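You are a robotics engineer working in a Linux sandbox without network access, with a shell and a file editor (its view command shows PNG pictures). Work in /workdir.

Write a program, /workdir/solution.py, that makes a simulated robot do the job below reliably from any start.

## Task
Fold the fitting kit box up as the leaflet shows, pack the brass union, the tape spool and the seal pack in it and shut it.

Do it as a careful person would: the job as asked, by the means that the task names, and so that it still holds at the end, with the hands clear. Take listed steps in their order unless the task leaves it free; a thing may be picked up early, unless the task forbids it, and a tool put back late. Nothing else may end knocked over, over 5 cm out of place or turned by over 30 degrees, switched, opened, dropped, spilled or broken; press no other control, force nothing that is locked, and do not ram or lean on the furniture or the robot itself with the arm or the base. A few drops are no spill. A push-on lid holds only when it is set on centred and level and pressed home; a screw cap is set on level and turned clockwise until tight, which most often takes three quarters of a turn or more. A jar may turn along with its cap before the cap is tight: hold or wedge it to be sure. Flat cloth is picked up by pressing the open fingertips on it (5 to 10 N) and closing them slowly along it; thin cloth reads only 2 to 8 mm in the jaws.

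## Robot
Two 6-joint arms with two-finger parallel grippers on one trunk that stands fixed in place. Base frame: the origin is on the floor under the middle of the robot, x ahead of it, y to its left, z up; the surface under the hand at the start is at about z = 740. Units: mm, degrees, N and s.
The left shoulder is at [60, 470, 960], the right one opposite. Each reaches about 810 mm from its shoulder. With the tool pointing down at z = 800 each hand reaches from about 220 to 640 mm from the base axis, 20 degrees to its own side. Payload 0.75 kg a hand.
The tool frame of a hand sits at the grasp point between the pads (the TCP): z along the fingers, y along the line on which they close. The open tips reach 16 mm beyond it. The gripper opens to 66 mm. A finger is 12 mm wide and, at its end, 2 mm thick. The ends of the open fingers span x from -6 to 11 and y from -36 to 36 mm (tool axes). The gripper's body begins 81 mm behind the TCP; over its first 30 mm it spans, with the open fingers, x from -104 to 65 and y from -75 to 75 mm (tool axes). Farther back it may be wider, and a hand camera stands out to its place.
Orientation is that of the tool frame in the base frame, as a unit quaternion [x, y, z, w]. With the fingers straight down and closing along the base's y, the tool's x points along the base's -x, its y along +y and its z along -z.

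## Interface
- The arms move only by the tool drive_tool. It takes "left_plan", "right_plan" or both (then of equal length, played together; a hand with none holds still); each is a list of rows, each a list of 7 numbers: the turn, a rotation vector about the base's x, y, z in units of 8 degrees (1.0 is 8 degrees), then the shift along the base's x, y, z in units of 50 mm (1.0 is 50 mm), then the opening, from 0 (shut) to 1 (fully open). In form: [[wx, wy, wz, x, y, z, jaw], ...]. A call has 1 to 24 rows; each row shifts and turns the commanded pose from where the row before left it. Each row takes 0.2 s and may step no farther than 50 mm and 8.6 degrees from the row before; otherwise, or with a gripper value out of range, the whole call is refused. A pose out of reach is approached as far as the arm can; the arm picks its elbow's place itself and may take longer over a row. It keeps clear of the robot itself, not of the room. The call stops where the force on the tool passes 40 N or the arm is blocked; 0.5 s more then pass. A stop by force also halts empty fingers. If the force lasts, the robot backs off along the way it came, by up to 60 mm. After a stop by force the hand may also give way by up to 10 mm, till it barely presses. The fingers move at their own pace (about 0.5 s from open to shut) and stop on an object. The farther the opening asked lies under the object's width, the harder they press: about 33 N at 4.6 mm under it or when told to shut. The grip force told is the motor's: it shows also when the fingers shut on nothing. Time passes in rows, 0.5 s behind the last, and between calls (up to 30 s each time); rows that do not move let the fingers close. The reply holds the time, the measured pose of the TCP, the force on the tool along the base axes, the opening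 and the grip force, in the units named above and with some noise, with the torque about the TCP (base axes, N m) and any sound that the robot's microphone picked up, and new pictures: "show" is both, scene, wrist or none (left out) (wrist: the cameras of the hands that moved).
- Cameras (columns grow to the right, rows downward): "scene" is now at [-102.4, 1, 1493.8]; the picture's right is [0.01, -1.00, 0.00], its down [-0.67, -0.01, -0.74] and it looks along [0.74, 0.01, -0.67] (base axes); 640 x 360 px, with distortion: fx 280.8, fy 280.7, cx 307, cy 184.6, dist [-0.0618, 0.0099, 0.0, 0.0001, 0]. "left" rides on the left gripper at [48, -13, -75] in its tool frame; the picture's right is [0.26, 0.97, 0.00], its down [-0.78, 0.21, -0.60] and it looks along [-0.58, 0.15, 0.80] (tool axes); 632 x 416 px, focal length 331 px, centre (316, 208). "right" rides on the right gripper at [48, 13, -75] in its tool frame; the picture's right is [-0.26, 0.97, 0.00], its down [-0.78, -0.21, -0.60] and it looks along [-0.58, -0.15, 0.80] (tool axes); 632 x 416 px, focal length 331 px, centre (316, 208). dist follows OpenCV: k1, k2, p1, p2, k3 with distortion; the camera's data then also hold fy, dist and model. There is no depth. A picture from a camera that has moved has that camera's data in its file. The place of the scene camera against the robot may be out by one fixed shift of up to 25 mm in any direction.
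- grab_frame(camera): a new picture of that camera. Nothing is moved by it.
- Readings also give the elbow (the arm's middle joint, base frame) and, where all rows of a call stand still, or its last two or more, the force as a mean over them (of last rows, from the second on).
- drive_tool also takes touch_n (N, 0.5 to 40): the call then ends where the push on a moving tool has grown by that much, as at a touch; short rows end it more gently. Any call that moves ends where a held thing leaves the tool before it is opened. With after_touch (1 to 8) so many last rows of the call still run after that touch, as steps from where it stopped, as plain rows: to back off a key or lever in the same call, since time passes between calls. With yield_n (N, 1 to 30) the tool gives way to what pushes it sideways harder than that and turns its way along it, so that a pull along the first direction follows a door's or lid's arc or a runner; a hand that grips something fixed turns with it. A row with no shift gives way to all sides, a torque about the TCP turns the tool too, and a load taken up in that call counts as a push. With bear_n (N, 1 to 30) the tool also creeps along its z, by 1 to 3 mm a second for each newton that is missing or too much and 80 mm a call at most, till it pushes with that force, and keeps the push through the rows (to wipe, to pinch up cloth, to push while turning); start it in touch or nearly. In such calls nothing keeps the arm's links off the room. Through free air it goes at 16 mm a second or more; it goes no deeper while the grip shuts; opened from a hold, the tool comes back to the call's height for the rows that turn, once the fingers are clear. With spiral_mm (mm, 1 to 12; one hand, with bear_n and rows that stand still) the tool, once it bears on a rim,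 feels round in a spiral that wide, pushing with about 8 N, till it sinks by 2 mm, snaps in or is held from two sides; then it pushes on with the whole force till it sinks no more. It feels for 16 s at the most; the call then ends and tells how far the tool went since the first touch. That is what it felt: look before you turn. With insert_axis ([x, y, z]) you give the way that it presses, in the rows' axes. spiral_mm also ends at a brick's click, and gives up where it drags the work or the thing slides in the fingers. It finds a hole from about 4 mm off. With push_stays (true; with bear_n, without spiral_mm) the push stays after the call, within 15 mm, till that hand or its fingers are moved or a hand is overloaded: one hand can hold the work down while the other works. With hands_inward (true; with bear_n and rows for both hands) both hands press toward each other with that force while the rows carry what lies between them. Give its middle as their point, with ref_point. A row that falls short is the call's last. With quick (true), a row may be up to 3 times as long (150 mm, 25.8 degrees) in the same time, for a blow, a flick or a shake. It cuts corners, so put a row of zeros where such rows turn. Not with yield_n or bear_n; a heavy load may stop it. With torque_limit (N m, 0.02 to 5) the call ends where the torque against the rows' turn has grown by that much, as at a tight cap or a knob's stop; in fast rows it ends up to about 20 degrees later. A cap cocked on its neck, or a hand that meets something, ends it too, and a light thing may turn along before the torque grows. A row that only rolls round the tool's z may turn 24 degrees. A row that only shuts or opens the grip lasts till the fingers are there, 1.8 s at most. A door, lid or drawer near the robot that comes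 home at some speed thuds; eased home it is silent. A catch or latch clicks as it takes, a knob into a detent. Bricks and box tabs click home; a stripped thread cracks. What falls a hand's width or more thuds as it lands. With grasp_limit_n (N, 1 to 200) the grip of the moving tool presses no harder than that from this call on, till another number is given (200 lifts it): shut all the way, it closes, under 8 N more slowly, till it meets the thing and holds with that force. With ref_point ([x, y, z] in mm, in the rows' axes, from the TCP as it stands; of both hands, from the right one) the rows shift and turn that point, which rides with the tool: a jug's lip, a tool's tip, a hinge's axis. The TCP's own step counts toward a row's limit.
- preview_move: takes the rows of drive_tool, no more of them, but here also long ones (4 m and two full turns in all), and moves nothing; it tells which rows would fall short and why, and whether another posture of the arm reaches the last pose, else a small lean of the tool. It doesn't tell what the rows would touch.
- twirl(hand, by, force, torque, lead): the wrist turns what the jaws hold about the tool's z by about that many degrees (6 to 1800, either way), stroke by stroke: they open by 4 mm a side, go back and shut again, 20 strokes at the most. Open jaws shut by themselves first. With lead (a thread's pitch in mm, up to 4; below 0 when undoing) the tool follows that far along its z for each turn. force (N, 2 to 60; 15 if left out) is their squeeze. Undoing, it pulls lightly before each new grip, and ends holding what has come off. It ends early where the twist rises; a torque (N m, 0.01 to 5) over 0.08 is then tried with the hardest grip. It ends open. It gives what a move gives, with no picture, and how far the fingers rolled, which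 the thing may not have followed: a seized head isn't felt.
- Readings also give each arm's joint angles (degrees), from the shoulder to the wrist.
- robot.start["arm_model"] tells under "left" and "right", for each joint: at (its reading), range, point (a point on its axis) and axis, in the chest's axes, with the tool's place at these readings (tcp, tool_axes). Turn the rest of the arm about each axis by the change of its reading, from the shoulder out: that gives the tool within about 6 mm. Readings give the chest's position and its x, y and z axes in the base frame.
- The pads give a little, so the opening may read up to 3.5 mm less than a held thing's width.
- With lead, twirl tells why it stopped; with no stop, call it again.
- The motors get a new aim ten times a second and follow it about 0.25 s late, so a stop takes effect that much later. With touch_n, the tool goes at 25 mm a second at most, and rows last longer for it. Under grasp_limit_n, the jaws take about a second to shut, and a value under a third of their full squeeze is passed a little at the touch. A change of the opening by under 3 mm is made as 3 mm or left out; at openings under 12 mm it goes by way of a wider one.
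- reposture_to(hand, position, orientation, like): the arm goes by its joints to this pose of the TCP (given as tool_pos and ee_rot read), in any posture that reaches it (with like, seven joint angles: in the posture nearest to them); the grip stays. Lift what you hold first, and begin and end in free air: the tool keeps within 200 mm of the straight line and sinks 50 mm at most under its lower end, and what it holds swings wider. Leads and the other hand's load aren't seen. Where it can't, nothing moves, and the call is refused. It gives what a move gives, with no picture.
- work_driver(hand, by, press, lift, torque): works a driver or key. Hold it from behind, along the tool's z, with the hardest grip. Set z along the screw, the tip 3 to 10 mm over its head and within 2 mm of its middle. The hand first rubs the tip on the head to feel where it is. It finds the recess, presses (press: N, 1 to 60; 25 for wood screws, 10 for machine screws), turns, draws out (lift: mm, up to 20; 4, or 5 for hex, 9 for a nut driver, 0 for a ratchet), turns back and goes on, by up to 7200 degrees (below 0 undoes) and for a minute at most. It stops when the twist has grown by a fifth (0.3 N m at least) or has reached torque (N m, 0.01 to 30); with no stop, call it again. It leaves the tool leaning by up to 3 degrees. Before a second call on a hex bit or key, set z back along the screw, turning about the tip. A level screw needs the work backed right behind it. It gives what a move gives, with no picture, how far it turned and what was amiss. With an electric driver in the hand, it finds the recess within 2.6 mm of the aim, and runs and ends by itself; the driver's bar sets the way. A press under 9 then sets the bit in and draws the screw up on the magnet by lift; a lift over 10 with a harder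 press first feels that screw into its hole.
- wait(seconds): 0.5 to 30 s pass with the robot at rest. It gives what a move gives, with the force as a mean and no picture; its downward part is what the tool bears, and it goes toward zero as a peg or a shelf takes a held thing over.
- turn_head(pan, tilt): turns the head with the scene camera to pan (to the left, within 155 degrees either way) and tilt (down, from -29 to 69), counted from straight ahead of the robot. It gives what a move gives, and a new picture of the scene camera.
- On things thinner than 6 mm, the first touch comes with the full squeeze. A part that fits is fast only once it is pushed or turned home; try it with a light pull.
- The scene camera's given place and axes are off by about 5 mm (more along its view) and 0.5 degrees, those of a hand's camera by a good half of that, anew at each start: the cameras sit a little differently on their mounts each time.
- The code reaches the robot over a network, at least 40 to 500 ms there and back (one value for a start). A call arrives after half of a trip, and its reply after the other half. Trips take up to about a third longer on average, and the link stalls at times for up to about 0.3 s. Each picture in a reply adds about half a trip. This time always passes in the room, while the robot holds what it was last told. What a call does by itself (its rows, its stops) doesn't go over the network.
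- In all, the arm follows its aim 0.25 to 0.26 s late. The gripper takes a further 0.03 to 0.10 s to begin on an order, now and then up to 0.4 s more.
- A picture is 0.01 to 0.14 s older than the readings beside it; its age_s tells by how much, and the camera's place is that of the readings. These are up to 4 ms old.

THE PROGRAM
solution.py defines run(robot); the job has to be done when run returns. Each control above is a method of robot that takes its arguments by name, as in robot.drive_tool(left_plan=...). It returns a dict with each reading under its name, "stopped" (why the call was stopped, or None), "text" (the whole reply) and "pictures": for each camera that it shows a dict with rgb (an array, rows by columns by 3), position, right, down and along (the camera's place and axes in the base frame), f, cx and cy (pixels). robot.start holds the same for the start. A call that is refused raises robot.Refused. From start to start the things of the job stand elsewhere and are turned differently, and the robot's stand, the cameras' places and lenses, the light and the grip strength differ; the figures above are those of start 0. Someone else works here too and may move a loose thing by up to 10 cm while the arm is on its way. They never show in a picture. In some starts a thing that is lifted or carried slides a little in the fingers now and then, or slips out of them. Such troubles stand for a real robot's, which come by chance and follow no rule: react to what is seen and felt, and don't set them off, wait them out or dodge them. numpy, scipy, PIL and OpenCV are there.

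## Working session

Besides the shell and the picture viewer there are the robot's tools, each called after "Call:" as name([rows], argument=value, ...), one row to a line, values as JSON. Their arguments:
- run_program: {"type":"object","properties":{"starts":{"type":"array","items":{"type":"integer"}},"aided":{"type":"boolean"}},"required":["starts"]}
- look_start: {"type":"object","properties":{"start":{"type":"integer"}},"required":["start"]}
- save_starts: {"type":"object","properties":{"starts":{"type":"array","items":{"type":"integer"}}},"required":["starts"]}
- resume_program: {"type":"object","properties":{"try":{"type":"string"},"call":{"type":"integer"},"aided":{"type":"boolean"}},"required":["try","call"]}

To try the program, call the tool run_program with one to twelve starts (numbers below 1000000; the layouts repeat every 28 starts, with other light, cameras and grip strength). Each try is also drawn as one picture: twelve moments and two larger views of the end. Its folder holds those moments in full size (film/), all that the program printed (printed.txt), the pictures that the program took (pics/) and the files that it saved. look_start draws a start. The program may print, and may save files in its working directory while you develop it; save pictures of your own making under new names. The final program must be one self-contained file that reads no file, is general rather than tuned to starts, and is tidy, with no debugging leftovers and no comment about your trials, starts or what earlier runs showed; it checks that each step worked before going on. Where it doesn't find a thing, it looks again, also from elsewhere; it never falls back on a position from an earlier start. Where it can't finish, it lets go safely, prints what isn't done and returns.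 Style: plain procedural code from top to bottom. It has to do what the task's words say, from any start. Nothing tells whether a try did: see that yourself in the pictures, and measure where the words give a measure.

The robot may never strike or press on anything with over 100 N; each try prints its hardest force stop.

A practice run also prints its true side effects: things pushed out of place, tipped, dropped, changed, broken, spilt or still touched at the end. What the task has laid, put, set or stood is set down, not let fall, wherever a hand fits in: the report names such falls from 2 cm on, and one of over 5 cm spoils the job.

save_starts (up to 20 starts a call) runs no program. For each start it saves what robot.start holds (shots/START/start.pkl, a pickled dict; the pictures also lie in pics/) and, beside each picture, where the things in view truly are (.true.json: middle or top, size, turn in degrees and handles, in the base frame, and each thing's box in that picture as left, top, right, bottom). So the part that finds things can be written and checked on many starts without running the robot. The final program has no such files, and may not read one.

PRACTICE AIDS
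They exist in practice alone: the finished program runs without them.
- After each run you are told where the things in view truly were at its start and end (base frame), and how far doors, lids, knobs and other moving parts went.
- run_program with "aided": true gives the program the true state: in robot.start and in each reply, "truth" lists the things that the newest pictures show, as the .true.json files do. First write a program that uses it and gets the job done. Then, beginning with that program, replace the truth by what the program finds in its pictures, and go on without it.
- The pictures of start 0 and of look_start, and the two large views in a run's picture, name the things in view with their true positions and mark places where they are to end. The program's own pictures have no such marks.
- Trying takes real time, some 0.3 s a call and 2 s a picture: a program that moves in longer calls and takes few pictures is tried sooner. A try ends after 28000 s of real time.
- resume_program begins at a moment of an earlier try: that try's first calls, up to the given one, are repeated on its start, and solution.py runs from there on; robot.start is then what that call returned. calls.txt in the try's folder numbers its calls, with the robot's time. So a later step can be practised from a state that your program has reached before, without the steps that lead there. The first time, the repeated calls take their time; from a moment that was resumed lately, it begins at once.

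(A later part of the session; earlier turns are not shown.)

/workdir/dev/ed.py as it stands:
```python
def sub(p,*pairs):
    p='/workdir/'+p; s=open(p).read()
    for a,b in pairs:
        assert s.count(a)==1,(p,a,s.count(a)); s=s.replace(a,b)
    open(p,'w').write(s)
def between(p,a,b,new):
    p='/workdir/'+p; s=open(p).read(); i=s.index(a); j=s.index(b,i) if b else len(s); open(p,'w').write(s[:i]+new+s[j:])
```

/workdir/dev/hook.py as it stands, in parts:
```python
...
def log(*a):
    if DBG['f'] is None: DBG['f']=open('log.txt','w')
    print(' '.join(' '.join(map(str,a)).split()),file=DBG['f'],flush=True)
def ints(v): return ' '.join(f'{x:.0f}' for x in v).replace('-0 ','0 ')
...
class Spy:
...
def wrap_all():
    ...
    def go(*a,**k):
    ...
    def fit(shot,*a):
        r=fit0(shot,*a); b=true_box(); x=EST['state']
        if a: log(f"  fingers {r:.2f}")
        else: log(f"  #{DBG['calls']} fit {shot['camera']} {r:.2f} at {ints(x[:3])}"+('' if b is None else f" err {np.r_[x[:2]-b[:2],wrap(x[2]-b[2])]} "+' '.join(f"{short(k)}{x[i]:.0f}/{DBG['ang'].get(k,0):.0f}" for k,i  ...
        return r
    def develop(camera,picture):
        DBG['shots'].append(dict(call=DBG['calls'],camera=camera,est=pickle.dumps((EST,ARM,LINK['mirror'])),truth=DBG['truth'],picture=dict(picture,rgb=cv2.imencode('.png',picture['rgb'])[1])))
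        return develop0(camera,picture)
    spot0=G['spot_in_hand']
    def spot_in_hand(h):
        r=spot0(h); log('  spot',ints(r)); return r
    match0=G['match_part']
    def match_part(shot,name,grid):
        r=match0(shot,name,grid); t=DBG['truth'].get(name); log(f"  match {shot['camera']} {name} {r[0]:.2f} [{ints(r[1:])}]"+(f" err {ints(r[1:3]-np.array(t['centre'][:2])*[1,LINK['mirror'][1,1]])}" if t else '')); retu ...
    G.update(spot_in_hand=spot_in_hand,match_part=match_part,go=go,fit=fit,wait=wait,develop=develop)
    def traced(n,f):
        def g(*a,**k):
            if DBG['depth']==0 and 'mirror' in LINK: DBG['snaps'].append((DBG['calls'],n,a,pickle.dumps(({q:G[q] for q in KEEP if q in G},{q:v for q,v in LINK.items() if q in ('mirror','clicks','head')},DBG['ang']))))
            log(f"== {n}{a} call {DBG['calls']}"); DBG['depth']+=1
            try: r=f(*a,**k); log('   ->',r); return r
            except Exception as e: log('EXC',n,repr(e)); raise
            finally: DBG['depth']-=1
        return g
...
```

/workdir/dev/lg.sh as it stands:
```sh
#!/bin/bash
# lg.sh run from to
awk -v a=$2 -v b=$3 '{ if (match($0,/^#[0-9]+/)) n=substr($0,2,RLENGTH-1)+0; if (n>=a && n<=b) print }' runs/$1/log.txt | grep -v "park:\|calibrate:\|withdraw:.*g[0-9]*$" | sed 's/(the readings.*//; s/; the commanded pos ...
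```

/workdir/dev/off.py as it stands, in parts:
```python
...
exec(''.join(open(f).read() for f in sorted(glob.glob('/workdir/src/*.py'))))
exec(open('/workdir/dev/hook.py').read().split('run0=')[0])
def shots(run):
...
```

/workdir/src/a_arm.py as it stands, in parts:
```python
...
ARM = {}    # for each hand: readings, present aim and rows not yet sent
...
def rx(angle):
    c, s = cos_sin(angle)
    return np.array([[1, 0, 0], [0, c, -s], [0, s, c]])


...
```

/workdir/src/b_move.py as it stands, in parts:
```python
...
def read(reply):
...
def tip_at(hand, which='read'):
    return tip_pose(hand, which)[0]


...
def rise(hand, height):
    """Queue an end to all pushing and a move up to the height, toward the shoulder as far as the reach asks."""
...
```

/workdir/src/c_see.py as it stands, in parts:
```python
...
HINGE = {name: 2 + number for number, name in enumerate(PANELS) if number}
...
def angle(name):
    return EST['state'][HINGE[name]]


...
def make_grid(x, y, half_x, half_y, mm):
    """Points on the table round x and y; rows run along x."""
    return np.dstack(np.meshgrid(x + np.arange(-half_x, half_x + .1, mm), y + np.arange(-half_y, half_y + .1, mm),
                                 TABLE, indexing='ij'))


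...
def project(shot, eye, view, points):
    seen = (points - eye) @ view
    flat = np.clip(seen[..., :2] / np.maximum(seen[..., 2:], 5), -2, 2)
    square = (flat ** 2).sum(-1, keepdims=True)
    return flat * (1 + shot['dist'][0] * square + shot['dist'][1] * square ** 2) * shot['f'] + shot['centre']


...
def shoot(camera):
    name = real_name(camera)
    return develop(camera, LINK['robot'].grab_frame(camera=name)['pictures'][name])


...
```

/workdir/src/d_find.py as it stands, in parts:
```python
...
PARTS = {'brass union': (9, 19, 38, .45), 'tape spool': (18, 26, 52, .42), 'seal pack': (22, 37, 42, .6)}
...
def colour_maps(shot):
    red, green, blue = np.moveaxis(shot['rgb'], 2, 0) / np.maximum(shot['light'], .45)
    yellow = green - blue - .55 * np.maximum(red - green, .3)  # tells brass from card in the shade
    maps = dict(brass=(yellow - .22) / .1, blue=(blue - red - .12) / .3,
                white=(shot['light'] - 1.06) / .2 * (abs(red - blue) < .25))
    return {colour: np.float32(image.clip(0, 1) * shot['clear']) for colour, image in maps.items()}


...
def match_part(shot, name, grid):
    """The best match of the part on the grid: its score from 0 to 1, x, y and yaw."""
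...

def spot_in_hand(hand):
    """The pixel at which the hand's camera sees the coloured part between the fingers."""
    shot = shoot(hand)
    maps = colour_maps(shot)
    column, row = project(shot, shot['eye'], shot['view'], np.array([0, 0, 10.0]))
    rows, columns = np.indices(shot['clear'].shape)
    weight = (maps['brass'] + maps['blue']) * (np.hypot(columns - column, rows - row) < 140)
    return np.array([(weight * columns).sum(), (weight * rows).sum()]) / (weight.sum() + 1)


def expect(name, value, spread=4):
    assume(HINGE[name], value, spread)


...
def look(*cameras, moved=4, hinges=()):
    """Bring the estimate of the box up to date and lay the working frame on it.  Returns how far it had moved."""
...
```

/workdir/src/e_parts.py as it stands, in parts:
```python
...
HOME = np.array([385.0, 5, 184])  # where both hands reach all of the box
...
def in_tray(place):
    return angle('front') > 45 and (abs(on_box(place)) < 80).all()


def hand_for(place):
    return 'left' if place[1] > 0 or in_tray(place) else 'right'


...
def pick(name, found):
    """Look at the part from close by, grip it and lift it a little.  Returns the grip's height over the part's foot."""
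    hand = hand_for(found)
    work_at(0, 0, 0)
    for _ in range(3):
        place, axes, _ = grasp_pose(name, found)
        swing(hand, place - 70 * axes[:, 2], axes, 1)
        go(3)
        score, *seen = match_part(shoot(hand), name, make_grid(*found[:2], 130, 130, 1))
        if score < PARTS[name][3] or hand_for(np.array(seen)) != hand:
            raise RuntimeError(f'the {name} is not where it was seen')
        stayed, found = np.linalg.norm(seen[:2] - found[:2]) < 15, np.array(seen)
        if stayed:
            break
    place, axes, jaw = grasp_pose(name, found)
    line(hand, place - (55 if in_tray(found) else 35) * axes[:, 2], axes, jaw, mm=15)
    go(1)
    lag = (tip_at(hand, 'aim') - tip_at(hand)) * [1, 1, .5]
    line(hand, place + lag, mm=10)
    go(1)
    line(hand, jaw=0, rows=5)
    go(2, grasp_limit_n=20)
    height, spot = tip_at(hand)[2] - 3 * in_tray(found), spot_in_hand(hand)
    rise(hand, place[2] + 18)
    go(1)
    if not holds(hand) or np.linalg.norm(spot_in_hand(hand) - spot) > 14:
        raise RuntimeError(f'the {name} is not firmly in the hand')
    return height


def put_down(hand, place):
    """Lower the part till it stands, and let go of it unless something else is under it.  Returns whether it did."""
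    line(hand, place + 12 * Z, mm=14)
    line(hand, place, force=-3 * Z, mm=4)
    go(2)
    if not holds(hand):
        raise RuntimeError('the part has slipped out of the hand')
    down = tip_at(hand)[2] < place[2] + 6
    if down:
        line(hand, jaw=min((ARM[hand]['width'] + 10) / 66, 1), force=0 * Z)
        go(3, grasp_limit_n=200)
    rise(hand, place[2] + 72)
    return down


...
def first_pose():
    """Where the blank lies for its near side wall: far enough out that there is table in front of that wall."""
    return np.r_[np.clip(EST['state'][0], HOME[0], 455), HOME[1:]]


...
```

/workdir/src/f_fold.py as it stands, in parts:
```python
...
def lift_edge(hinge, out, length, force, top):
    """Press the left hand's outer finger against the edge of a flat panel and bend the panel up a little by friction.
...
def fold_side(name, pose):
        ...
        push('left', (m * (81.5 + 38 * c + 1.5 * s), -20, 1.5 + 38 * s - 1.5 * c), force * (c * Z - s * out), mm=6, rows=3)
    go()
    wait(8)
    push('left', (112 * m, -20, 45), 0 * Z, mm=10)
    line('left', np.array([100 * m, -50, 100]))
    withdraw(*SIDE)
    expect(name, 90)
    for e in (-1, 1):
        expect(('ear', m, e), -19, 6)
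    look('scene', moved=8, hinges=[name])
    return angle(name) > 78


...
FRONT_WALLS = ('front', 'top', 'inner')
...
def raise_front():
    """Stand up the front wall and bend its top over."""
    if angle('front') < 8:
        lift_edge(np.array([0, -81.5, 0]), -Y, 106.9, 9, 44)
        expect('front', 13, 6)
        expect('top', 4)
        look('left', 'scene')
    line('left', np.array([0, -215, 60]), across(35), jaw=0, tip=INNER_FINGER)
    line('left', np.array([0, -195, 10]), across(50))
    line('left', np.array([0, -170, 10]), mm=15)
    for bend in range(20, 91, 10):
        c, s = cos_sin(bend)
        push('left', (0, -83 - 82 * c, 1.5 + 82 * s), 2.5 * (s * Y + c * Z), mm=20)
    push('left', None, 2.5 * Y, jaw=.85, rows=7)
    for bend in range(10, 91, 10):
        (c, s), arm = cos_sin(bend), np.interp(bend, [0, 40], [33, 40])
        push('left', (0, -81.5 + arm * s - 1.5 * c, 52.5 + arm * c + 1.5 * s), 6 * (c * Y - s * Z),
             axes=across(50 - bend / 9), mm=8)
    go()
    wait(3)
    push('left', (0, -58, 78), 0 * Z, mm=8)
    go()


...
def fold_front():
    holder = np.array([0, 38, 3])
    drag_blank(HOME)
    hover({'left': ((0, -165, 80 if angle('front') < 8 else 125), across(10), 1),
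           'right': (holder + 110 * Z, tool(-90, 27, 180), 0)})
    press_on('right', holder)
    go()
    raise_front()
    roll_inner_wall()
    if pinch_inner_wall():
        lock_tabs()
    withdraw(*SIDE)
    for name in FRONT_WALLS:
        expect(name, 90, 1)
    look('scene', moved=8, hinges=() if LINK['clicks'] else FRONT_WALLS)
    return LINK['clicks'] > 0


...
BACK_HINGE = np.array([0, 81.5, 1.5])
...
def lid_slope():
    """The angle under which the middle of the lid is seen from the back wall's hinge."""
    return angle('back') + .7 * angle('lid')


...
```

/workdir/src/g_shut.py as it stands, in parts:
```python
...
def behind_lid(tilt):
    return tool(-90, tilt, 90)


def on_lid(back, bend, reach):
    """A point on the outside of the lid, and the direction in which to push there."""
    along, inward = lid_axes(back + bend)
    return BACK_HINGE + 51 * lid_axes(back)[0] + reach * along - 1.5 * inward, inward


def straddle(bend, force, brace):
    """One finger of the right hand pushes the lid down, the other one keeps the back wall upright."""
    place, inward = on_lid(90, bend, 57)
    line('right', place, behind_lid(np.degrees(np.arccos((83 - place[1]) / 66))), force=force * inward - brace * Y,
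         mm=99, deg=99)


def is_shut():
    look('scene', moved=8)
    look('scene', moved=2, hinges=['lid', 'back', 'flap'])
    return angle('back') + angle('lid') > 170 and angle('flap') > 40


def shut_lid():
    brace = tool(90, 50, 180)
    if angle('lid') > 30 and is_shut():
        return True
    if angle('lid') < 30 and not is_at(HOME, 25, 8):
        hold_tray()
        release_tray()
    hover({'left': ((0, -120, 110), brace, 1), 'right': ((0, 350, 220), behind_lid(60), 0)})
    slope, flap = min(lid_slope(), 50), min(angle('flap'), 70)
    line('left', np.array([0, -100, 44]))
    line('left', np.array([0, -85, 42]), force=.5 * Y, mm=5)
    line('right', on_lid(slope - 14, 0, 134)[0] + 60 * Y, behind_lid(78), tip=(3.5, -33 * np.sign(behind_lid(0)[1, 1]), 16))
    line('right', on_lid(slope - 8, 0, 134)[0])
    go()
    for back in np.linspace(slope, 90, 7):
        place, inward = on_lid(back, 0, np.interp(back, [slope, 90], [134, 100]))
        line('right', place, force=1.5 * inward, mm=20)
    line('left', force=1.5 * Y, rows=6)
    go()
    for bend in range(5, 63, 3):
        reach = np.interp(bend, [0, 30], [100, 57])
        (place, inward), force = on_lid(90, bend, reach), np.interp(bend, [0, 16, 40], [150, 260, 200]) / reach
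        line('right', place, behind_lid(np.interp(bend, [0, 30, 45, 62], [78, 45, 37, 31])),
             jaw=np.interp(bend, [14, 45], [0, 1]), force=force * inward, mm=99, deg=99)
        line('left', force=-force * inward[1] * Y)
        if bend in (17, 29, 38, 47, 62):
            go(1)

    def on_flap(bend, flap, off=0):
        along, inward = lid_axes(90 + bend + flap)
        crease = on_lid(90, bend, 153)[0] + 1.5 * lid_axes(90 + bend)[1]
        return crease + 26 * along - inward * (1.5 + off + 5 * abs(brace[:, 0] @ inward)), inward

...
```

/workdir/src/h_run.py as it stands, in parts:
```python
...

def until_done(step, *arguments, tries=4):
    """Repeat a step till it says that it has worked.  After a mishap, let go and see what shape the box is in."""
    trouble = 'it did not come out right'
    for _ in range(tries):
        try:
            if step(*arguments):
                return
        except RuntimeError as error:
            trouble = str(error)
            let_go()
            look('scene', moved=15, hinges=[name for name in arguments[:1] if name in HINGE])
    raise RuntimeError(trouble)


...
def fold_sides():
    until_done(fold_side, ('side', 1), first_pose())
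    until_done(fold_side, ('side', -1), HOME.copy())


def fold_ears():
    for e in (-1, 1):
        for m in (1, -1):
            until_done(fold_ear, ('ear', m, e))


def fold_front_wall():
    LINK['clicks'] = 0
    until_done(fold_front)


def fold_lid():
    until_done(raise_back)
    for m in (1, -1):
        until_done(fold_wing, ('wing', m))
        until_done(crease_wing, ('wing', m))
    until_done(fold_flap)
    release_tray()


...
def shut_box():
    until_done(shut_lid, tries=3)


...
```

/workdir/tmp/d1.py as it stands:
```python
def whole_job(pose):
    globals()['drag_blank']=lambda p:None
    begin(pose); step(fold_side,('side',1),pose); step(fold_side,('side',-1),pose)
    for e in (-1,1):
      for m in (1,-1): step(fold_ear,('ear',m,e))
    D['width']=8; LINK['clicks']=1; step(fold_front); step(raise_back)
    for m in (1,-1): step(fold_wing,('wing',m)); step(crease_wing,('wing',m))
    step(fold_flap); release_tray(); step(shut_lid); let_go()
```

View /workdir/tmp/a.png

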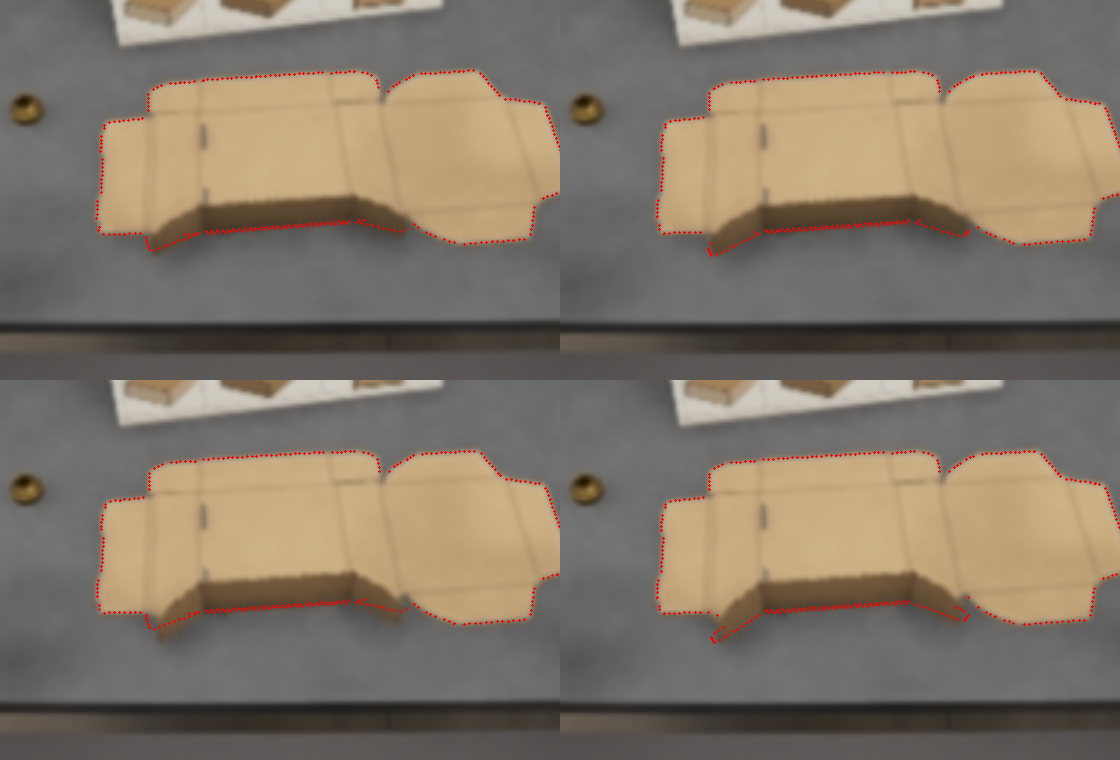

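```bash
cd /workdir; cat > tmp/e.py <<'E'
exec(open('dev/ed.py').read())
between('src/d_find.py','def spot_in_hand','def expect(','''def find_below(hand, name, near):
    """The part's x, y and yaw, as the hand's camera shows them."""
    score, *found = match_part(shoot(hand), name, make_grid(*near[:2], 130, 130, 1))
    if score < .4:
        raise RuntimeError(f'the {name} is not where it was seen')
    return np.array(found)


def seen_in_hand(hand, name):
    """Where the hand's camera sees the part's colour between the fingers."""
    shot = shoot(hand)
    column, row = project(shot, shot['eye'], shot['view'], np.array([0, 0, 10.0]))
    rows, columns = np.indices(shot['clear'].shape)
    return colour_maps(shot)['brass' if name == 'brass union' else 'blue'][np.hypot(columns - column, rows - row) < 120]


''')
sub('src/e_parts.py',('''        score, *seen = match_part(shoot(hand), name, make_grid(*found[:2], 130, 130, 1))
        if score < PARTS[name][3] or hand_for(np.array(seen)) != hand:
            raise RuntimeError(f'the {name} is not where it was seen')
        stayed, found = np.linalg.norm(seen[:2] - found[:2]) < 15, np.array(seen)
        if stayed:
            break
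''','''        before, found = found, find_below(hand, name, found)
        if hand_for(found) != hand:
            raise RuntimeError(f'the {name} has moved')
        if np.linalg.norm((found - before)[:2]) < 15:
            break
'''),
('''    go(1)
    lag = (tip_at''','''    go(2)
    if np.linalg.norm((find_below(hand, name, found) - found)[:2]) > 12:
        raise RuntimeError(f'the {name} has moved')
    lag = (tip_at'''),
("height, spot = tip_at(hand)[2] - 3 * in_tray(found), spot_in_hand(hand)","height, seen = tip_at(hand)[2] - 3 * in_tray(found), seen_in_hand(hand, name)"),
("np.linalg.norm(spot_in_hand(hand) - spot) > 14:","np.minimum(seen, seen_in_hand(hand, name)).sum() < .7 * seen.sum():"),
("< place[2] + 6","< place[2] + 10"))
sub('src/f_fold.py',("expect(('ear', m, e), -19, 6)","expect(('ear', m, e), -24, 10)"),("return angle(name) > 78","return angle(name) > 62"),
('''    if angle('front') < 8:
        lift_edge(np.array([0, -81.5, 0]), -Y, 106.9, 9, 44)
        expect('front', 13, 6)
        expect('top', 4)
        look('left', 'scene')
''','''    for force in (10, 12, 14):
        if angle('front') < 6:
            lift_edge(np.array([0, -81.5, 0]), -Y, 106.9, force, 44)
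            expect('front', 10, 6)
            expect('top', 4)
            look('left', 'scene')
'''),("80 if angle('front') < 8 else 125","80 if angle('front') < 6 else 125"))
sub('dev/hook.py',('''    spot0=G['spot_in_hand']
    def spot_in_hand(h):
        r=spot0(h); log('  spot',ints(r)); return r
''',''),("spot_in_hand=spot_in_hand,",""))
E
python3 tmp/e.py; grep -h -A3 "lift_edge:1027 l\[-\?[0-9] " runs/059*/log.txt runs/060*/log.txt | grep "1027\|fit left" | sed 's/r\[.*g0//' | cut -c1-120 | paste - - | sed 's/#[0-9]* //g; s/lift_edge:1027//; s/at .*\] //' | cut -c1-160; grep "== shut_lid" runs/060_start3/log.txt
```

```text
423s  l[2 -186 83] e[0 1 1] g66  box[3 0 0] inner=0 top=3 front=14	fit left 0.00 e-+95/90
469s  l[-1 -185 81] e[-2 1 -1] g66  box[1 -4 0] inner=0 top=4 front=14	fit left 0.00 s-88/91 e-+95/90
469s  l[1 -186 83] e[-1 1 1] g66  box[3 3 -0] inner=-0 top=4 front=13	fit left 0.00 s-85/89 e--96/89 e-+87/90
464s  l[4 -183 82] e[-2 -1 -1] g66  box[-2 -2 0]	fit left 0.91 s-85/89 e-+95/91
395s  l[2 -184 78] e[-1 1 -3] g66  box[-5 -2 0] inner=0 top=6 front=12	fit left 0.00 s+93/89 e+-85/88 s-84/88
351s  l[1 -185 80] e[0 1 -1] g66  Fr22 box[-4 -1 0] inner=-0 top=6 front=12	fit left 0.00 s+98/88 s-84/88 e--95/90
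394s  l[1 -185 80] e[-1 2 -1] g66  box[0 5 -0] inner=-0 top=4 front=12	fit left 0.00 s+94/90 e+-84/89 s-84/88 e--96/90 e-+95/90
362s  l[2 -184 82] e[0 2 1] g66  box[-4 -1 0] inner=-0 top=6 front=11	fit left 0.00 s+94/88 e--95/90 e-+95/90
358s  l[2 -184 83] e[-1 1 1] g66  box[-1 -2 0] inner=0 top=2 front=14	fit left 0.00 e+-85/88 s-84/88 e--95/90
393s  l[5 -182 84] e[0 1 1] g66  box[-2 -0 0]	fit left 0.00 front13/0 s+93/89 s-85/89 e--96/89 e-+95/90
438s  l[4 -187 82] e[1 0 -1] g66  box[-2 -0 0] inner=-0 top=4 front=13	fit left 0.00 inner4/-0 s+93/89 s-85/89 e--96/89 e-+95/90
472s  l[8 -179 84] e[1 2 -0] g66  box[-4 -3 1] s-=89	fit left 0.95 s+96/90 e--96/90 e-+95/90
== shut_lid() call 306
```

```bash
cd /workdir; cat > tmp/e.py <<'E'
exec(open('dev/ed.py').read())
sub('src/f_fold.py',('''            expect('front', 10, 6)
''','''            rise('left', 125)
            go(1)
            expect('front', 10, 6)
'''),("((0, -165, 80 if angle('front') < 6 else 125)","((0, -165, 125)"),("for force in (10, 12, 14):","for force in (11, 12, 14):"))
E
python3 tmp/e.py; python3 dev/dry.py "exec(open('tmp/d1.py').read()); whole_job(HOME)" | grep -A8 fold_front; cat dev/build.py; cat > tmp/m2.py <<'E'
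def main(robot):
    G=globals(); go1=G['go']; n=[0]
    def go(*a,**k):
        n[0]+=1
        if n[0]==ABORT: 
            for arm in ARM.values(): arm['rows']=[]
            raise RuntimeError('test')
        return go1(*a,**k)
    G['go']=go
    shut_box()
ABORT=8
E
python3 dev/build.py tmp/m2.py 060_start3 306
```

```text
fold_front ()
   roll_inner_wall:1157 hands 20
   pinch_inner_wall:1165 hands 17
   pinch_inner_wall:1167 hands 18
   pinch_inner_wall:1175 hands 18
   lock_tabs:1184 hands 19
   -> True 70s
raise_back ()
   -> True 32s
"""build.py [final | [main.py] [rundir call]]"""
import sys,glob,pickle,base64,os
os.chdir('/workdir'); a=sys.argv[1:]
s=''.join(open(f).read() for f in sorted(glob.glob('src/*.py')))
if a!=['final']:
    if a and a[0].endswith('.py'): s+='\n\n'+open(a.pop(0)).read()
    s+=open('dev/hook.py').read(); state=None
    if a:
        x=[x for x in pickle.load(open(glob.glob(f'runs/{a[0]}*/snaps.pkl')[0],'rb')) if x[0]==int(a[1])][-1]; print('resume at',x[:3]); state=base64.b64encode(pickle.dumps((x[0],x[3])))
    s+=f'STATE={state}\n'
open('solution.py','w').write(s); compile(s,'solution.py','exec')
resume at (306, 'shut_lid', ())
```

Call:
resume_program(try="060_start3", call=306, aided=true)

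```text
start 3: the program ran to its end; ended at 806 s after 36 calls; force stops 0; side effects: none; picture: runs/061_start3/film.png
truly, at the start (base frame, mm): fitting kit box middle [397.0, 87.0, 741.0], turned 158.0 degrees; brass union middle [585.0, 289.0, 752.0], turned -131.0 degrees; fitting kit box inside top [396.0, 85.0, 743.0], turned 158.0 degrees; tape spool middle [526.0, 367.0, 749.0], turned 108.0 degrees; seal pack middle [453.0, -349.0, 751.0], turned -64.0 degrees; fitting kit box inner wall middle [460.0, 239.0, 741.0], turned to -0.0 degrees (shut 90.0, open 0.0); fitting kit box wall top middle [449.0, 213.0, 741.0], turned to -0.0 degrees (shut 90.0, open 0.0); fitting kit box front wall middle [438.0, 186.0, 741.0], turned to -0.0 degrees (shut 90.0, open 0.0); fitting kit box right front ear middle [339.0, 227.0, 741.0], turned to -0.0 degrees (shut 90.0, open 0.0); fitting kit box right lid wing middle [227.0, -73.0, 741.0], turned to 0.0 degrees (shut 90.0, open 0.0); fitting kit box lid middle [317.0, -107.0, 741.0], turned to -0.0 degrees (shut 90.0, open 0.0); fitting kit box left front ear middle [537.0, 145.0, 741.0], turned to -0.0 degrees (shut 90.0, open 0.0); fitting kit box right side middle [298.0, 127.0, 741.0], turned to -0.0 degrees (shut 90.0, open 0.0); fitting kit box back wall middle [356.0, -13.0, 741.0], turned to -0.0 degrees (shut 90.0, open 0.0); fitting kit box right back ear middle [257.0, 29.0, 741.0], turned to 0.0 degrees (shut 90.0, open 0.0); fitting kit box lid flap middle [280.0, -197.0, 741.0], turned to 0.0 degrees (shut 90.0, open 0.0)
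truly, at the end (base frame, mm): fitting kit box middle [388.0, 10.0, 741.0], turned -179.0 degrees; brass union middle [356.0, 43.0, 755.0], turned 162.0 degrees; fitting kit box inside top [388.0, 9.0, 743.0], turned -179.0 degrees; tape spool middle [417.0, 42.0, 752.0], turned 33.0 degrees; seal pack middle [359.0, -26.0, 754.0], turned 91.0 degrees; fitting kit box wall top middle [387.0, 89.0, 793.0], turned to 88.5 degrees (shut 90.0, open 0.0); fitting kit box front wall middle [387.0, 92.0, 767.0], turned to 89.4 degrees (shut 90.0, open 0.0); fitting kit box inner wall middle [387.0, 85.0, 768.0], turned to 90.7 degrees (shut 90.0, open 0.0); fitting kit box back wall middle [389.0, -72.0, 767.0], turned to 87.7 degrees (shut 90.0, open 0.0); fitting kit box lid middle [388.0, 3.0, 790.0], turned to 94.5 degrees (shut 90.0, open 0.0); fitting kit box right side middle [306.0, 9.0, 767.0], turned to 90.0 degrees (shut 90.0, open 0.0); fitting kit box left side middle [470.0, 12.0, 767.0], turned to 89.7 degrees (shut 90.0, open 0.0)
truly, parts that move: fitting kit box inner wall turns from 90 (shut) to 0 (open) degrees: -0 at the start, -0 to 110.8 on the way, 90.7 at the end; fitting kit box wall top turns from 90 (shut) to 0 (open) degrees: -0 at the start, -0 to 95.9 on the way, 88.5 at the end; fitting kit box front wall turns from 90 (shut) to 0 (open) degrees: -0 at the start, -0.1 to 90.5 on the way, 89.4 at the end; fitting kit box right front ear turns from 90 (shut) to 0 (open) degrees: -0 at the start, -50 to 153.7 on the way, 89.6 at the end; fitting kit box right lid wing turns from 90 (shut) to 0 (open) degrees: 0 at the start, 0 to 157.6 on the way, 92.5 at the end; fitting kit box lid turns from 90 (shut) to 0 (open) degrees: -0 at the start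, -1.5 to 94.5 on the way, 94.5 at the end; fitting kit box left front ear turns from 90 (shut) to 0 (open) degrees: -0 at the start, -30.6 to 153.6 on the way, 89.6 at the end; fitting kit box right side turns from 90 (shut) to 0 (open) degrees: -0 at the start, -0 to 152.3 on the way, 90 at the end
```

```bash
cd /workdir; dev/lg.sh 061_start3 0 400 190 | sed 's/ e+-[0-9/]*//; s/ e--[0-9/]*//; s/ e-+[0-9/]*//'
```

```text
== shut_lid() call 306
#307 738s go:1641 l[0 -121 108] e[0 -1 -2] g66 r[0 350 218] e[0 0 -2] g0 box[0 -2 1] brass[356 34 755 0] tape [417 34 752 0] seal [359 -32 754 0]
#309 fit scene 0.99 at 388 3 180 err [ 0.2 -1.8 -0.8] flap55/62 w+97/93 s-85/88
#309 fit left 0.53 at 387 3 181 err [-0.5 -1.4 -0.7] flap55/62 w+97/93 s-85/88
#310 742s go:1641 l[-1 -86 41] e[-1 -1 -1] g66 r[0 245 88] e[0 0 -1] g0
#311 745s go:1641 l[-2 -85 41] e[-2 0 -1] g66 r[2 82 152] e[2 -1 -0] g0 lid=7 back=86
#312 747s go:1641 l[-1 -84 41] e[-1 1 -1] g66 r[2 59 124] e[2 -1 -2] g6 lid=19 back=90 e++=90
#313 749s go:1641 l[0 -83 42] e[0 2 -0] g66 r[3 51 105] e[3 -3 0] g32 top=89 lid=33
#314 750s go:1641 l[0 -83 41] e[0 2 -1] g66 r[3 45 99] e[3 -3 0] g51 lid=41
#315 752s go:1641 l[0 -83 41] e[0 2 -1] g66 r[3 37 93] e[3 -4 1] g64 box[-0 2 0] seal [359 -35 754 0] lid=49
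EXC shut_lid RuntimeError('test')
#316 753s go:1641 l[-1 -83 41] e[0 0 0] g66 r[3 38 93] e[0 0 -0] g64 box[-0 2 0]
#317 754s go:1641 l[-1 -83 41] e[0 0 0] g66 box[-0 2 0]
#318 756s go:1641 r[3 37 94] e[0 -1 1] g64 box[-0 2 0]
#319 758s go:1641 l[-1 -129 120] e[-1 0 0] g66 r[3 74 229] e[1 0 -1] g64 lid=28 back=58
#320 763s go:1641 l[82 -497 260] e[0 1 0] g66 r[94 503 261] e[2 0 1] g64 lid=24
#321 fit scene 0.52 at 388 1 181 err [-0. -0.8 0.2] back36/58 lid1/24 flap55/62 w+97/93 s-85/88
== shut_lid() call 321
#322 768s go:1641 l[-1 -121 108] e[-1 -1 -2] g66 r[-1 350 218] e[-1 0 -2] g0 back=45
#324 fit scene 0.53 at 388 1 181 err [ 0.3 -0.8 -0.1] back36/45 lid1/24 flap55/62 w+97/93 s-85/88
#324 fit left 0.61 at 386 1 181 err [-1.3 -0.7 -0.2] back36/45 lid1/24 flap55/62 w+97/93 s-85/88
#325 772s go:1641 l[0 -85 41] e[0 0 -1] g66 r[2 245 89] e[2 0 0] g0
#326 775s go:1641 l[-1 -85 42] e[-1 0 -0] g66 r[1 82 153] e[1 -1 0] g0 lid=32 back=69
#327 777s go:1641 l[0 -83 42] e[0 2 0] g66 r[5 57 126] e[5 -4 1] g6 box[-1 2 1] brass[356 30 755 0] tape [417 30 752 0] lid=36 back=81
#328 779s go:1641 l[0 -82 42] e[0 3 0] g66 r[5 50 104] e[5 -4 -0] g32 box[-1 3 1] seal [359 -38 754 0] lid=41 back=87
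#329 780s go:1641 l[0 -82 42] e[0 3 0] g66 r[4 44 98] e[4 -4 -1] g51 box[-1 3 1] lid=43 back=90
#330 782s go:1641 l[1 -82 41] e[1 3 -1] g66 r[3 37 93] e[3 -3 0] g64 box[-1 3 1] lid=51
#331 784s go:1641 l[1 -82 42] e[1 3 -0] g66 r[3 31 79] e[3 0 -1] g64 box[-1 3 1] lid=64
#332 786s go:1641 l[-1 -83 123] e[-1 -1 -1] g66 r[3 31 78] e[3 -1 -2] g64 box[-1 -3 1] brass[355 36 755 0] tape [416 36 752 0] seal [359 -33 754 0] lid=63
#333 789s go:1641 l[2 -64 84] e[2 3 0] g66 r[2 27 76] e[2 -2 1] g64 box[-1 -5 0] flap=118 lid=65
#334 791s go:1641 l[6 -68 55] e[6 6 -1] g66 r[1 21 70] e[1 -5 5] g65 box[-2 -7 0] brass[357 41 755 0] tape [417 41 752 0] seal [360 -28 754 0] flap=119 lid=73
#335 793s go:1641 r[2 20 65] e[2 -5 3] g65 box[-2 -8 0] flap=126 lid=77
#336 795s go:1641 l[-1 -170 129] e[-1 0 -1] g66 r[3 23 57] e[3 -2 -5] g64 box[-2 -9 -0] back=87 lid=89 flap=90
#337 797s go:1641 r[4 24 51] e[4 0 -3] g65 box[-2 -9 -0] back=88 lid=94 s-=90 flap=86
#338 waited box[-1 -9 -0] back=89 lid=93 flap=87
#339 803s go:1641 l[0 -170 130] e[0 0 -0] g66 r[0 46 119] e[0 1 -1] g64 box[-2 -9 -0] back=88 lid=94
#340 805s go:1641 l[10 -278 160] e[-2 0 0] g66 r[19 281 160] e[-2 0 -0] g64 box[-2 -9 -0] flap=85
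#341 fit scene 1.00 at 388 9 181 err [-0.1 -1.1 -0.1] lid90/94 flap90/85 w+97/93 s-85/90
#342 fit scene 1.00 at 388 9 181 err [-0. -0.8 -0.1] lid91/94 flap90/85 w+97/93 s-85/90
-> True
END 342 calls {'top': 89, 's+': 90, 'e+-': 89, 'e++': 90, 's-': 90, 'e--': 90, 'e-+': 90, 'inner': 90, 'front': 90, 'back': 88, 'lid': 94, 'w+': 93, 'flap': 85, 'w-': 92} joint errors [-0.7 
```

```bash
cd /workdir; cat > tmp/e.py <<'E'
exec(open('dev/ed.py').read())
sub('src/h_run.py',("def until_done(step, *arguments, tries=4):","def until_done(step, *arguments, hinges=(), tries=4):"),
("hinges=[name for name in arguments[:1] if name in HINGE])","hinges=hinges)"),
('''    until_done(fold_side, ('side', 1), first_pose())
    until_done(fold_side, ('side', -1), HOME.copy())
''','''    for m, pose in ((1, first_pose()), (-1, HOME.copy())):
        until_done(fold_side, ('side', m), pose, hinges=[('side', m)])
'''),
("until_done(fold_ear, ('ear', m, e))","until_done(fold_ear, ('ear', m, e), hinges=[('ear', m, e)])"),
("until_done(fold_front)","until_done(fold_front, hinges=FRONT_WALLS, tries=6)"),
("until_done(raise_back)","until_done(raise_back, hinges=['back'])"),
("until_done(fold_wing, ('wing', m))","until_done(fold_wing, ('wing', m), hinges=['back', ('wing', m)])"),
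("until_done(crease_wing, ('wing', m))","until_done(crease_wing, ('wing', m), hinges=['back'])"),
("until_done(fold_flap)","until_done(fold_flap, hinges=['back', 'flap'])"),
("until_done(shut_lid, tries=3)","until_done(shut_lid, hinges=['back', 'lid'], tries=3)"))
E
python3 tmp/e.py; cat > tmp/m2.py <<'E'
def main(robot):
    G=globals(); go1,line1=G['go'],G['line']; n=[0]
    def go(*a,**k):
        n[0]+=1
        return go1(*a,**k)
    def line(h,*a,**k):
        if h=='left' and 8<=n[0]<=12: return line1('left',np.array([0,-190,60.]),force=0*Z)
        return line1(h,*a,**k)
    G['go'],G['line']=go,line
    try: shut_box()
    except RuntimeError as e: print(e)
E
python3 dev/build.py tmp/m2.py 060_start3 306
```

```text
resume at (306, 'shut_lid', ())
```

Call:
resume_program(try="060_start3", call=306, aided=true)

```text
start 3: the program ran to its end; ended at 830 s after 50 calls; force stops 2, the hardest at 46 N; side effects: none; picture: runs/062_start3/film.png
truly, at the start (base frame, mm): fitting kit box middle [397.0, 87.0, 741.0], turned 158.0 degrees; brass union middle [585.0, 289.0, 752.0], turned -131.0 degrees; fitting kit box inside top [396.0, 85.0, 743.0], turned 158.0 degrees; tape spool middle [526.0, 367.0, 749.0], turned 108.0 degrees; seal pack middle [453.0, -349.0, 751.0], turned -64.0 degrees; fitting kit box inner wall middle [460.0, 239.0, 741.0], turned to -0.0 degrees (shut 90.0, open 0.0); fitting kit box wall top middle [449.0, 213.0, 741.0], turned to -0.0 degrees (shut 90.0, open 0.0); fitting kit box front wall middle [438.0, 186.0, 741.0], turned to -0.0 degrees (shut 90.0, open 0.0); fitting kit box right front ear middle [339.0, 227.0, 741.0], turned to -0.0 degrees (shut 90.0, open 0.0); fitting kit box right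 lid wing middle [227.0, -73.0, 741.0], turned to 0.0 degrees (shut 90.0, open 0.0); fitting kit box lid middle [317.0, -107.0, 741.0], turned to -0.0 degrees (shut 90.0, open 0.0); fitting kit box left front ear middle [537.0, 145.0, 741.0], turned to -0.0 degrees (shut 90.0, open 0.0); fitting kit box right side middle [298.0, 127.0, 741.0], turned to -0.0 degrees (shut 90.0, open 0.0); fitting kit box back wall middle [356.0, -13.0, 741.0], turned to -0.0 degrees (shut 90.0, open 0.0); fitting kit box right back ear middle [257.0, 29.0, 741.0], turned to 0.0 degrees (shut 90.0, open 0.0); fitting kit box lid flap middle [280.0, -197.0, 741.0], turned to 0.0 degrees (shut 90.0, open 0.0)
truly, at the end (base frame, mm): fitting kit box middle [418.0, 25.0, 741.0], turned -174.0 degrees; brass union middle [383.0, 56.0, 755.0], turned 166.0 degrees; fitting kit box inside top [418.0, 24.0, 743.0], turned -174.0 degrees; tape spool middle [444.0, 60.0, 752.0], turned 38.0 degrees; seal pack middle [390.0, -1.0, 754.0], turned 96.0 degrees
truly, parts that move: fitting kit box inner wall turns from 90 (shut) to 0 (open) degrees: -0 at the start, -0 to 90.8 on the way, 90.8 at the end; fitting kit box wall top turns from 90 (shut) to 0 (open) degrees: -0 at the start, -0 to 88.9 on the way, 88.4 at the end; fitting kit box front wall turns from 90 (shut) to 0 (open) degrees: -0 at the start, -0 to 90.5 on the way, 89.4 at the end; fitting kit box right front ear turns from 90 (shut) to 0 (open) degrees: -0 at the start, -0 to -0 on the way, -0 at the end; fitting kit box right lid wing turns from 90 (shut) to 0 (open) degrees: 0 at the start, 0 to 93.1 on the way, 92.2 at the end; fitting kit box lid turns from 90 (shut) to 0 (open) degrees: -0 at the start, -0.6 to 86.5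 on the way, 52.6 at the end; fitting kit box left front ear turns from 90 (shut) to 0 (open) degrees: -0 at the start, -0 to -0 on the way, -0 at the end; fitting kit box right side turns from 90 (shut) to 0 (open) degrees: -0 at the start, -0 to 90.1 on the way, 90 at the end
stopped in row 4 (right hand): the force on the tool passed its limit at 43 N (the readings are from after the stop); the commanded pose is now the measured one
```

```bash
cd /workdir; dev/lg.sh 062_start3 316 400 190 | sed 's/ e+-[0-9/]*//; s/ e--[0-9/]*//; s/ e-+[0-9/]*//; s/ brass.*\] / /'
```

```text
#316 754s go:1638 l[-1 -82 41] e[-1 3 -1] g66 r[3 30 79] e[3 -1 -2] g64 box[-1 2 0] lid=64
#317 756s go:1638 l[0 -191 58] e[0 -1 -2] g66 r[3 31 79] e[3 -1 -2] g64 box[-0 -3 1] lid=62
#318 759s go:1638 l[1 -191 58] e[1 -1 -2] g66 r[5 21 79] e[5 -8 4] g64 box[1 -11 1] seal [358 -23 754 0]
#319 761s go:1638 l[1 -191 59] e[1 -1 -1] g66 r[6 17 67] e[6 -9 3] g64 box[1 -11 1] lid=75
#320 762s go:1638 r[10 18 58] e[10 -7 -4] g64 box[1 -12 1] lid=84 flap=50
#321 764s go:1638 l[0 -191 59] e[0 -1 -1] g66 r[10 20 58] e[10 -6 -4] g65 box[1 -12 1] back=89 lid=86 flap=43
#322 766s go:1638 r[10 18 56] e[10 -7 2] g65 box[1 -12 1] back=90 flap=34
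#323 waited box[0 -12 1] flap=30
#324 772s go:1638 l[-1 -190 119] e[-1 0 -1] g66 r[0 45 119] e[0 1 -1] g64 box[-1 -12 2] lid=57 back=67=89 flap=48
#325 774s go:1638 l[13 -276 160] e[-1 1 0] g66 r[19 283 162] e[-1 0 2] g64 box[-1 -12 2] lid=52 back=51
#326 fit scene 0.79 at 388 14 182 err [ 0.3 -1.3 0.1] back88/51 lid88/52 flap90/48 w+97/93 s-85/88
#327 fit scene 0.71 at 388 14 182 err [ 0.2 -1.1 -0.1] back83/51 lid8/52 flap91/48 w+97/93 s-85/88
-> False
== shut_lid() call 327
#328 778s go:1638 l[0 -120 107] e[0 0 -3] g66 r[0 350 219] e[0 0 -1] g0
#330 fit scene 0.75 at 388 14 182 err [ 0.1 -1. -0.1] back80/51 lid11/52 flap90/48 w+97/93 s-85/88
#330 fit left 0.64 at 386 14 182 err [-1.6 -1.1 -0.1] back81/51 lid11/52 flap90/48 w+97/93 s-85/88
#331 782s go:1638 l[-1 -85 41] e[-1 0 -1] g66 r[1 220 123] e[1 0 -1] g0
#332 784s go:1638 l[0 -84 41] e[0 1 -1] g66 r[3 82 152] e[3 -1 -1] g0 lid=54 back=53
#333 786s go:1638 l[0 -82 42] e[0 3 -0] g66 r[2 57 133] e[2 -3 8] g5 box[-3 1 1] lid=62 front=90 back=60=92
#334 788s go:1638 l[-4 -86 41] e[-4 -1 -1] g66 r[-7 43 143] e[-7 -11 38] g35 Fr36 box[-10 -2 1] back=62=102
STOP row 4 (right hand): force 46 N 
#335 790s go:1638 l[-7 -88 41] e[-7 -3 -1] g66 r[-11 39 145] e[-11 -9 47] g53 box[-14 -5 2] lid=60 back=64=108
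EXC shut_lid RuntimeError('stopped in row 4 (right hand): the force on the tool passed its limit at 46 N 
#336 791s go:1638 l[-7 -88 41] e[0 0 -0] g66 r[-10 39 145] e[1 1 -0] g50 box[-14 -4 1]=107
#337 792s go:1638 l[-7 -88 41] e[0 0 -0] g66 box[-14 -4 1]
#338 793s go:1638 r[-11 39 144] e[0 1 -1] g65 box[-14 -4 2] front=90=106
#339 796s go:1638 l[-3 -133 118] e[3 1 -2] g66 r[-7 83 226] e[2 1 -4] g64 box[-14 -4 2] lid=52 back=52=92
#340 800s go:1638 l[71 -488 259] e[3 0 -1] g66 r[107 512 258] e[3 1 -2] g64 box[-14 -4 2]
#341 fit scene 0.76 at 401 18 184 err [ 0.5 -1.5 -0.2] back77/52 lid18/52 flap90/48 w+96/93 s-85/88
== shut_lid() call 341
#342 805s go:1638 l[0 -121 107] e[0 -1 -3] g66 r[0 351 216] e[0 1 -4] g0
#344 fit scene 0.75 at 401 17 184 err [ 0.6 -1.3 0.4] back76/52 lid19/52 flap90/48 w+96/93 s-85/88
#344 fit left 0.60 at 399 18 184 err [-0.7 -0.9 0.1] back77/52 lid18/52 flap90/48 w+96/93 s-85/88
#345 809s go:1638 l[-1 -86 41] e[-1 -1 -1] g66 r[0 220 122] e[0 0 -2] g0
#346 812s go:1638 l[0 -84 41] e[0 1 -1] g66 r[3 81 151] e[3 -2 -1] g0 lid=54 back=54
#347 814s go:1638 l[-1 -83 41] e[-1 2 -1] g66 r[1 58 133] e[1 -3 7] g5 box[-3 1 1] seal [374 -15 754 0] lid=62 front=90 back=60
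#348 815s go:1638 l[-5 -86 41] e[-5 -1 -1] g66 r[-9 48 138] e[-9 -7 33] g34 Fr31 box[-10 -3 1] w+=92 back=61
#349 817s go:1638 l[-7 -88 41] e[-7 -3 -1] g66 r[-13 43 138] e[-13 -4 39] g53 Fr37 box[-14 -4 2] lid=61 back=63
STOP row 4 (right hand): force 43 N 
#350 818s go:1638 l[-9 -90 41] e[-9 -5 -1] g66 r[-19 38 141] e[-19 -3 48] g64 box[-19 -7 2] lid=60 back=64
EXC shut_lid RuntimeError('stopped in row 4 (right hand): the force on the tool passed its limit at 43 N 
#351 819s go:1638 l[-9 -90 40] e[0 0 -0] g66 r[-19 39 140] e[0 0 0] g64 box[-19 -7 2]
#352 821s go:1638 l[-9 -90 40] e[0 0 -0] g66 box[-19 -7 2]
#353 822s go:1638 r[-18 40 138] e[1 1 -2] g64 box[-19 -6 2]
#354 824s go:1638 l[-5 -135 119] e[3 1 -1] g66 r[-14 81 225] e[2 1 -5] g64 box[-19 -6 2] lid=53 front=89 back=52
#355 829s go:1638 l[70 -486 260] e[2 1 -0] g66 r[136 511 257] e[4 1 -3] g64 box[-19 -6 2]
#356 fit scene 0.77 at 418 25 186 err [ 0.3 -0.3 -0. ] back73/52 lid24/53 flap90/48 w+96/92 s-85/88
END 356 calls {'top': 89, 's+': 90, 'e+-': 89, 'e++': 90, 's-': 88, 'e--': 90, 'e-+': 92, 'inner': 90, 'front': 89, 'back': 52, 'lid': 53, 'w+': 92, 'flap': 48, 'w-': 92} joint errors [-0.7 
```

```bash
cd /workdir; cp -r src src_060; cat > tmp/e.py <<'E'
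exec(open('dev/ed.py').read())
between('src/g_shut.py','def straddle(','def is_shut','''def straddle(bend, force, brace, back=90, rows=1):
    """One finger of the right hand pushes the lid down, the other one keeps the back wall up."""
    (place, inward), lean = on_lid(90, bend, 57), rx(back - 90)
    axes = behind_lid(np.degrees(np.arccos((83 - place[1]) / 66)))
    line('right', BACK_HINGE + lean @ (place - BACK_HINGE), lean @ axes, jaw=1, force=lean @ (force * inward - brace * Y),
         mm=99, deg=99, rows=rows)


''')
between('src/g_shut.py',"    for bend in range(5, 63, 3):","    def on_flap",'''    straddle(45, 1.5, 0, back=66, rows=8)
    go(1)
    for back in range(68, 91, 2):
        straddle(45, 4.5, 0, back, rows=2)
        line('left', force=4 * Y, rows=2)
    go(1)
    straddle(62, 3.5, 0, rows=8)
    line('left', force=2 * Y, rows=8)
    go(1)

''')
sub('src/g_shut.py',("slope, flap = min(lid_slope(), 50), min(angle('flap'), 70)","slope, flap = min(lid_slope(), 45), 48"))
E
python3 tmp/e.py; python3 dev/dry.py "exec(open('tmp/d1.py').read()); whole_job(HOME)" | grep -A8 shut_lid; sed -i 's/8<=n\[0\]<=12/7<=n[0]<=11/' tmp/m2.py; python3 dev/build.py tmp/m2.py 060_start3 306
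```

```text
shut_lid ()
   -> True 40s
resume at (306, 'shut_lid', ())
```

Call:
resume_program(try="060_start3", call=306, aided=true)

```text
start 3: the program ran to its end; ended at 868 s after 61 calls; force stops 0; side effects: none; picture: runs/063_start3/film.png
truly, at the start (base frame, mm): fitting kit box middle [397.0, 87.0, 741.0], turned 158.0 degrees; brass union middle [585.0, 289.0, 752.0], turned -131.0 degrees; fitting kit box inside top [396.0, 85.0, 743.0], turned 158.0 degrees; tape spool middle [526.0, 367.0, 749.0], turned 108.0 degrees; seal pack middle [453.0, -349.0, 751.0], turned -64.0 degrees; fitting kit box inner wall middle [460.0, 239.0, 741.0], turned to -0.0 degrees (shut 90.0, open 0.0); fitting kit box wall top middle [449.0, 213.0, 741.0], turned to -0.0 degrees (shut 90.0, open 0.0); fitting kit box front wall middle [438.0, 186.0, 741.0], turned to -0.0 degrees (shut 90.0, open 0.0); fitting kit box right front ear middle [339.0, 227.0, 741.0], turned to -0.0 degrees (shut 90.0, open 0.0); fitting kit box right lid wing middle [227.0, -73.0, 741.0], turned to 0.0 degrees (shut 90.0, open 0.0); fitting kit box lid middle [317.0, -107.0, 741.0], turned to -0.0 degrees (shut 90.0, open 0.0); fitting kit box left front ear middle [537.0, 145.0, 741.0], turned to -0.0 degrees (shut 90.0, open 0.0); fitting kit box right side middle [298.0, 127.0, 741.0], turned to -0.0 degrees (shut 90.0, open 0.0); fitting kit box back wall middle [356.0, -13.0, 741.0], turned to -0.0 degrees (shut 90.0, open 0.0); fitting kit box right back ear middle [257.0, 29.0, 741.0], turned to 0.0 degrees (shut 90.0, open 0.0); fitting kit box lid flap middle [280.0, -197.0, 741.0], turned to 0.0 degrees (shut 90.0, open 0.0)
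truly, at the end (base frame, mm): fitting kit box middle [384.0, 109.0, 741.0], turned -171.0 degrees; brass union middle [348.0, 143.0, 755.0], turned 172.0 degrees; fitting kit box inside top [385.0, 107.0, 743.0], turned -171.0 degrees; tape spool middle [411.0, 143.0, 752.0], turned 42.0 degrees; seal pack middle [354.0, 92.0, 754.0], turned 95.0 degrees; fitting kit box wall top middle [372.0, 186.0, 792.0], turned to 91.5 degrees (shut 90.0, open 0.0); fitting kit box front wall middle [371.0, 190.0, 767.0], turned to 89.5 degrees (shut 90.0, open 0.0); fitting kit box inner wall middle [372.0, 183.0, 767.0], turned to 87.7 degrees (shut 90.0, open 0.0); fitting kit box left side middle [464.0, 122.0, 767.0], turned to 91.4 degrees (shut 90.0, open 0.0); fitting kit box lid flap middle [393.0, 53.0, 940.0], turned to 47.3 degrees (shut 90.0, open 0.0); fitting kit box right side middle [304.0, 96.0, 767.0], turned to 90.2 degrees (shut 90.0, open 0.0); fitting kit box right lid wing middle [320.0, 23.0, 854.0], turned to 90.6 degrees (shut 90.0, open 0.0); fitting kit box lid middle [399.0, 16.0, 856.0], turned to 52.5 degrees (shut 90.0, open 0.0); fitting kit box right back ear middle [345.0, 24.0, 767.0], turned to 91.6 degrees (shut 90.0, open 0.0); fitting kit box back wall middle [400.0, 13.0, 762.0], turned to 51.9 degrees (shut 90.0, open 0.0)
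truly, parts that move: fitting kit box inner wall turns from 90 (shut) to 0 (open) degrees: -0 at the start, -0 to 91.1 on the way, 87.7 at the end; fitting kit box wall top turns from 90 (shut) to 0 (open) degrees: -0 at the start, -0 to 91.5 on the way, 91.5 at the end; fitting kit box front wall turns from 90 (shut) to 0 (open) degrees: -0 at the start, -0 to 90.6 on the way, 89.5 at the end; fitting kit box right front ear turns from 90 (shut) to 0 (open) degrees: -0 at the start, -0 to -0 on the way, -0 at the end; fitting kit box right lid wing turns from 90 (shut) to 0 (open) degrees: 0 at the start, 0 to 93.1 on the way, 90.6 at the end; fitting kit box lid turns from 90 (shut) to 0 (open) degrees: -0 at the start, -0.6 to 86.7 on the way, 52.5 at the end; fitting kit box left front ear turns from 90 (shut) to 0 (open) degrees: -0 at the start, -0 to -0 on the way, -0 at the end; fitting kit box right side turns from 90 (shut) to 0 (open) degrees: -0 at the start, -0 to 90.2 on the way, 90.2 at the end
```

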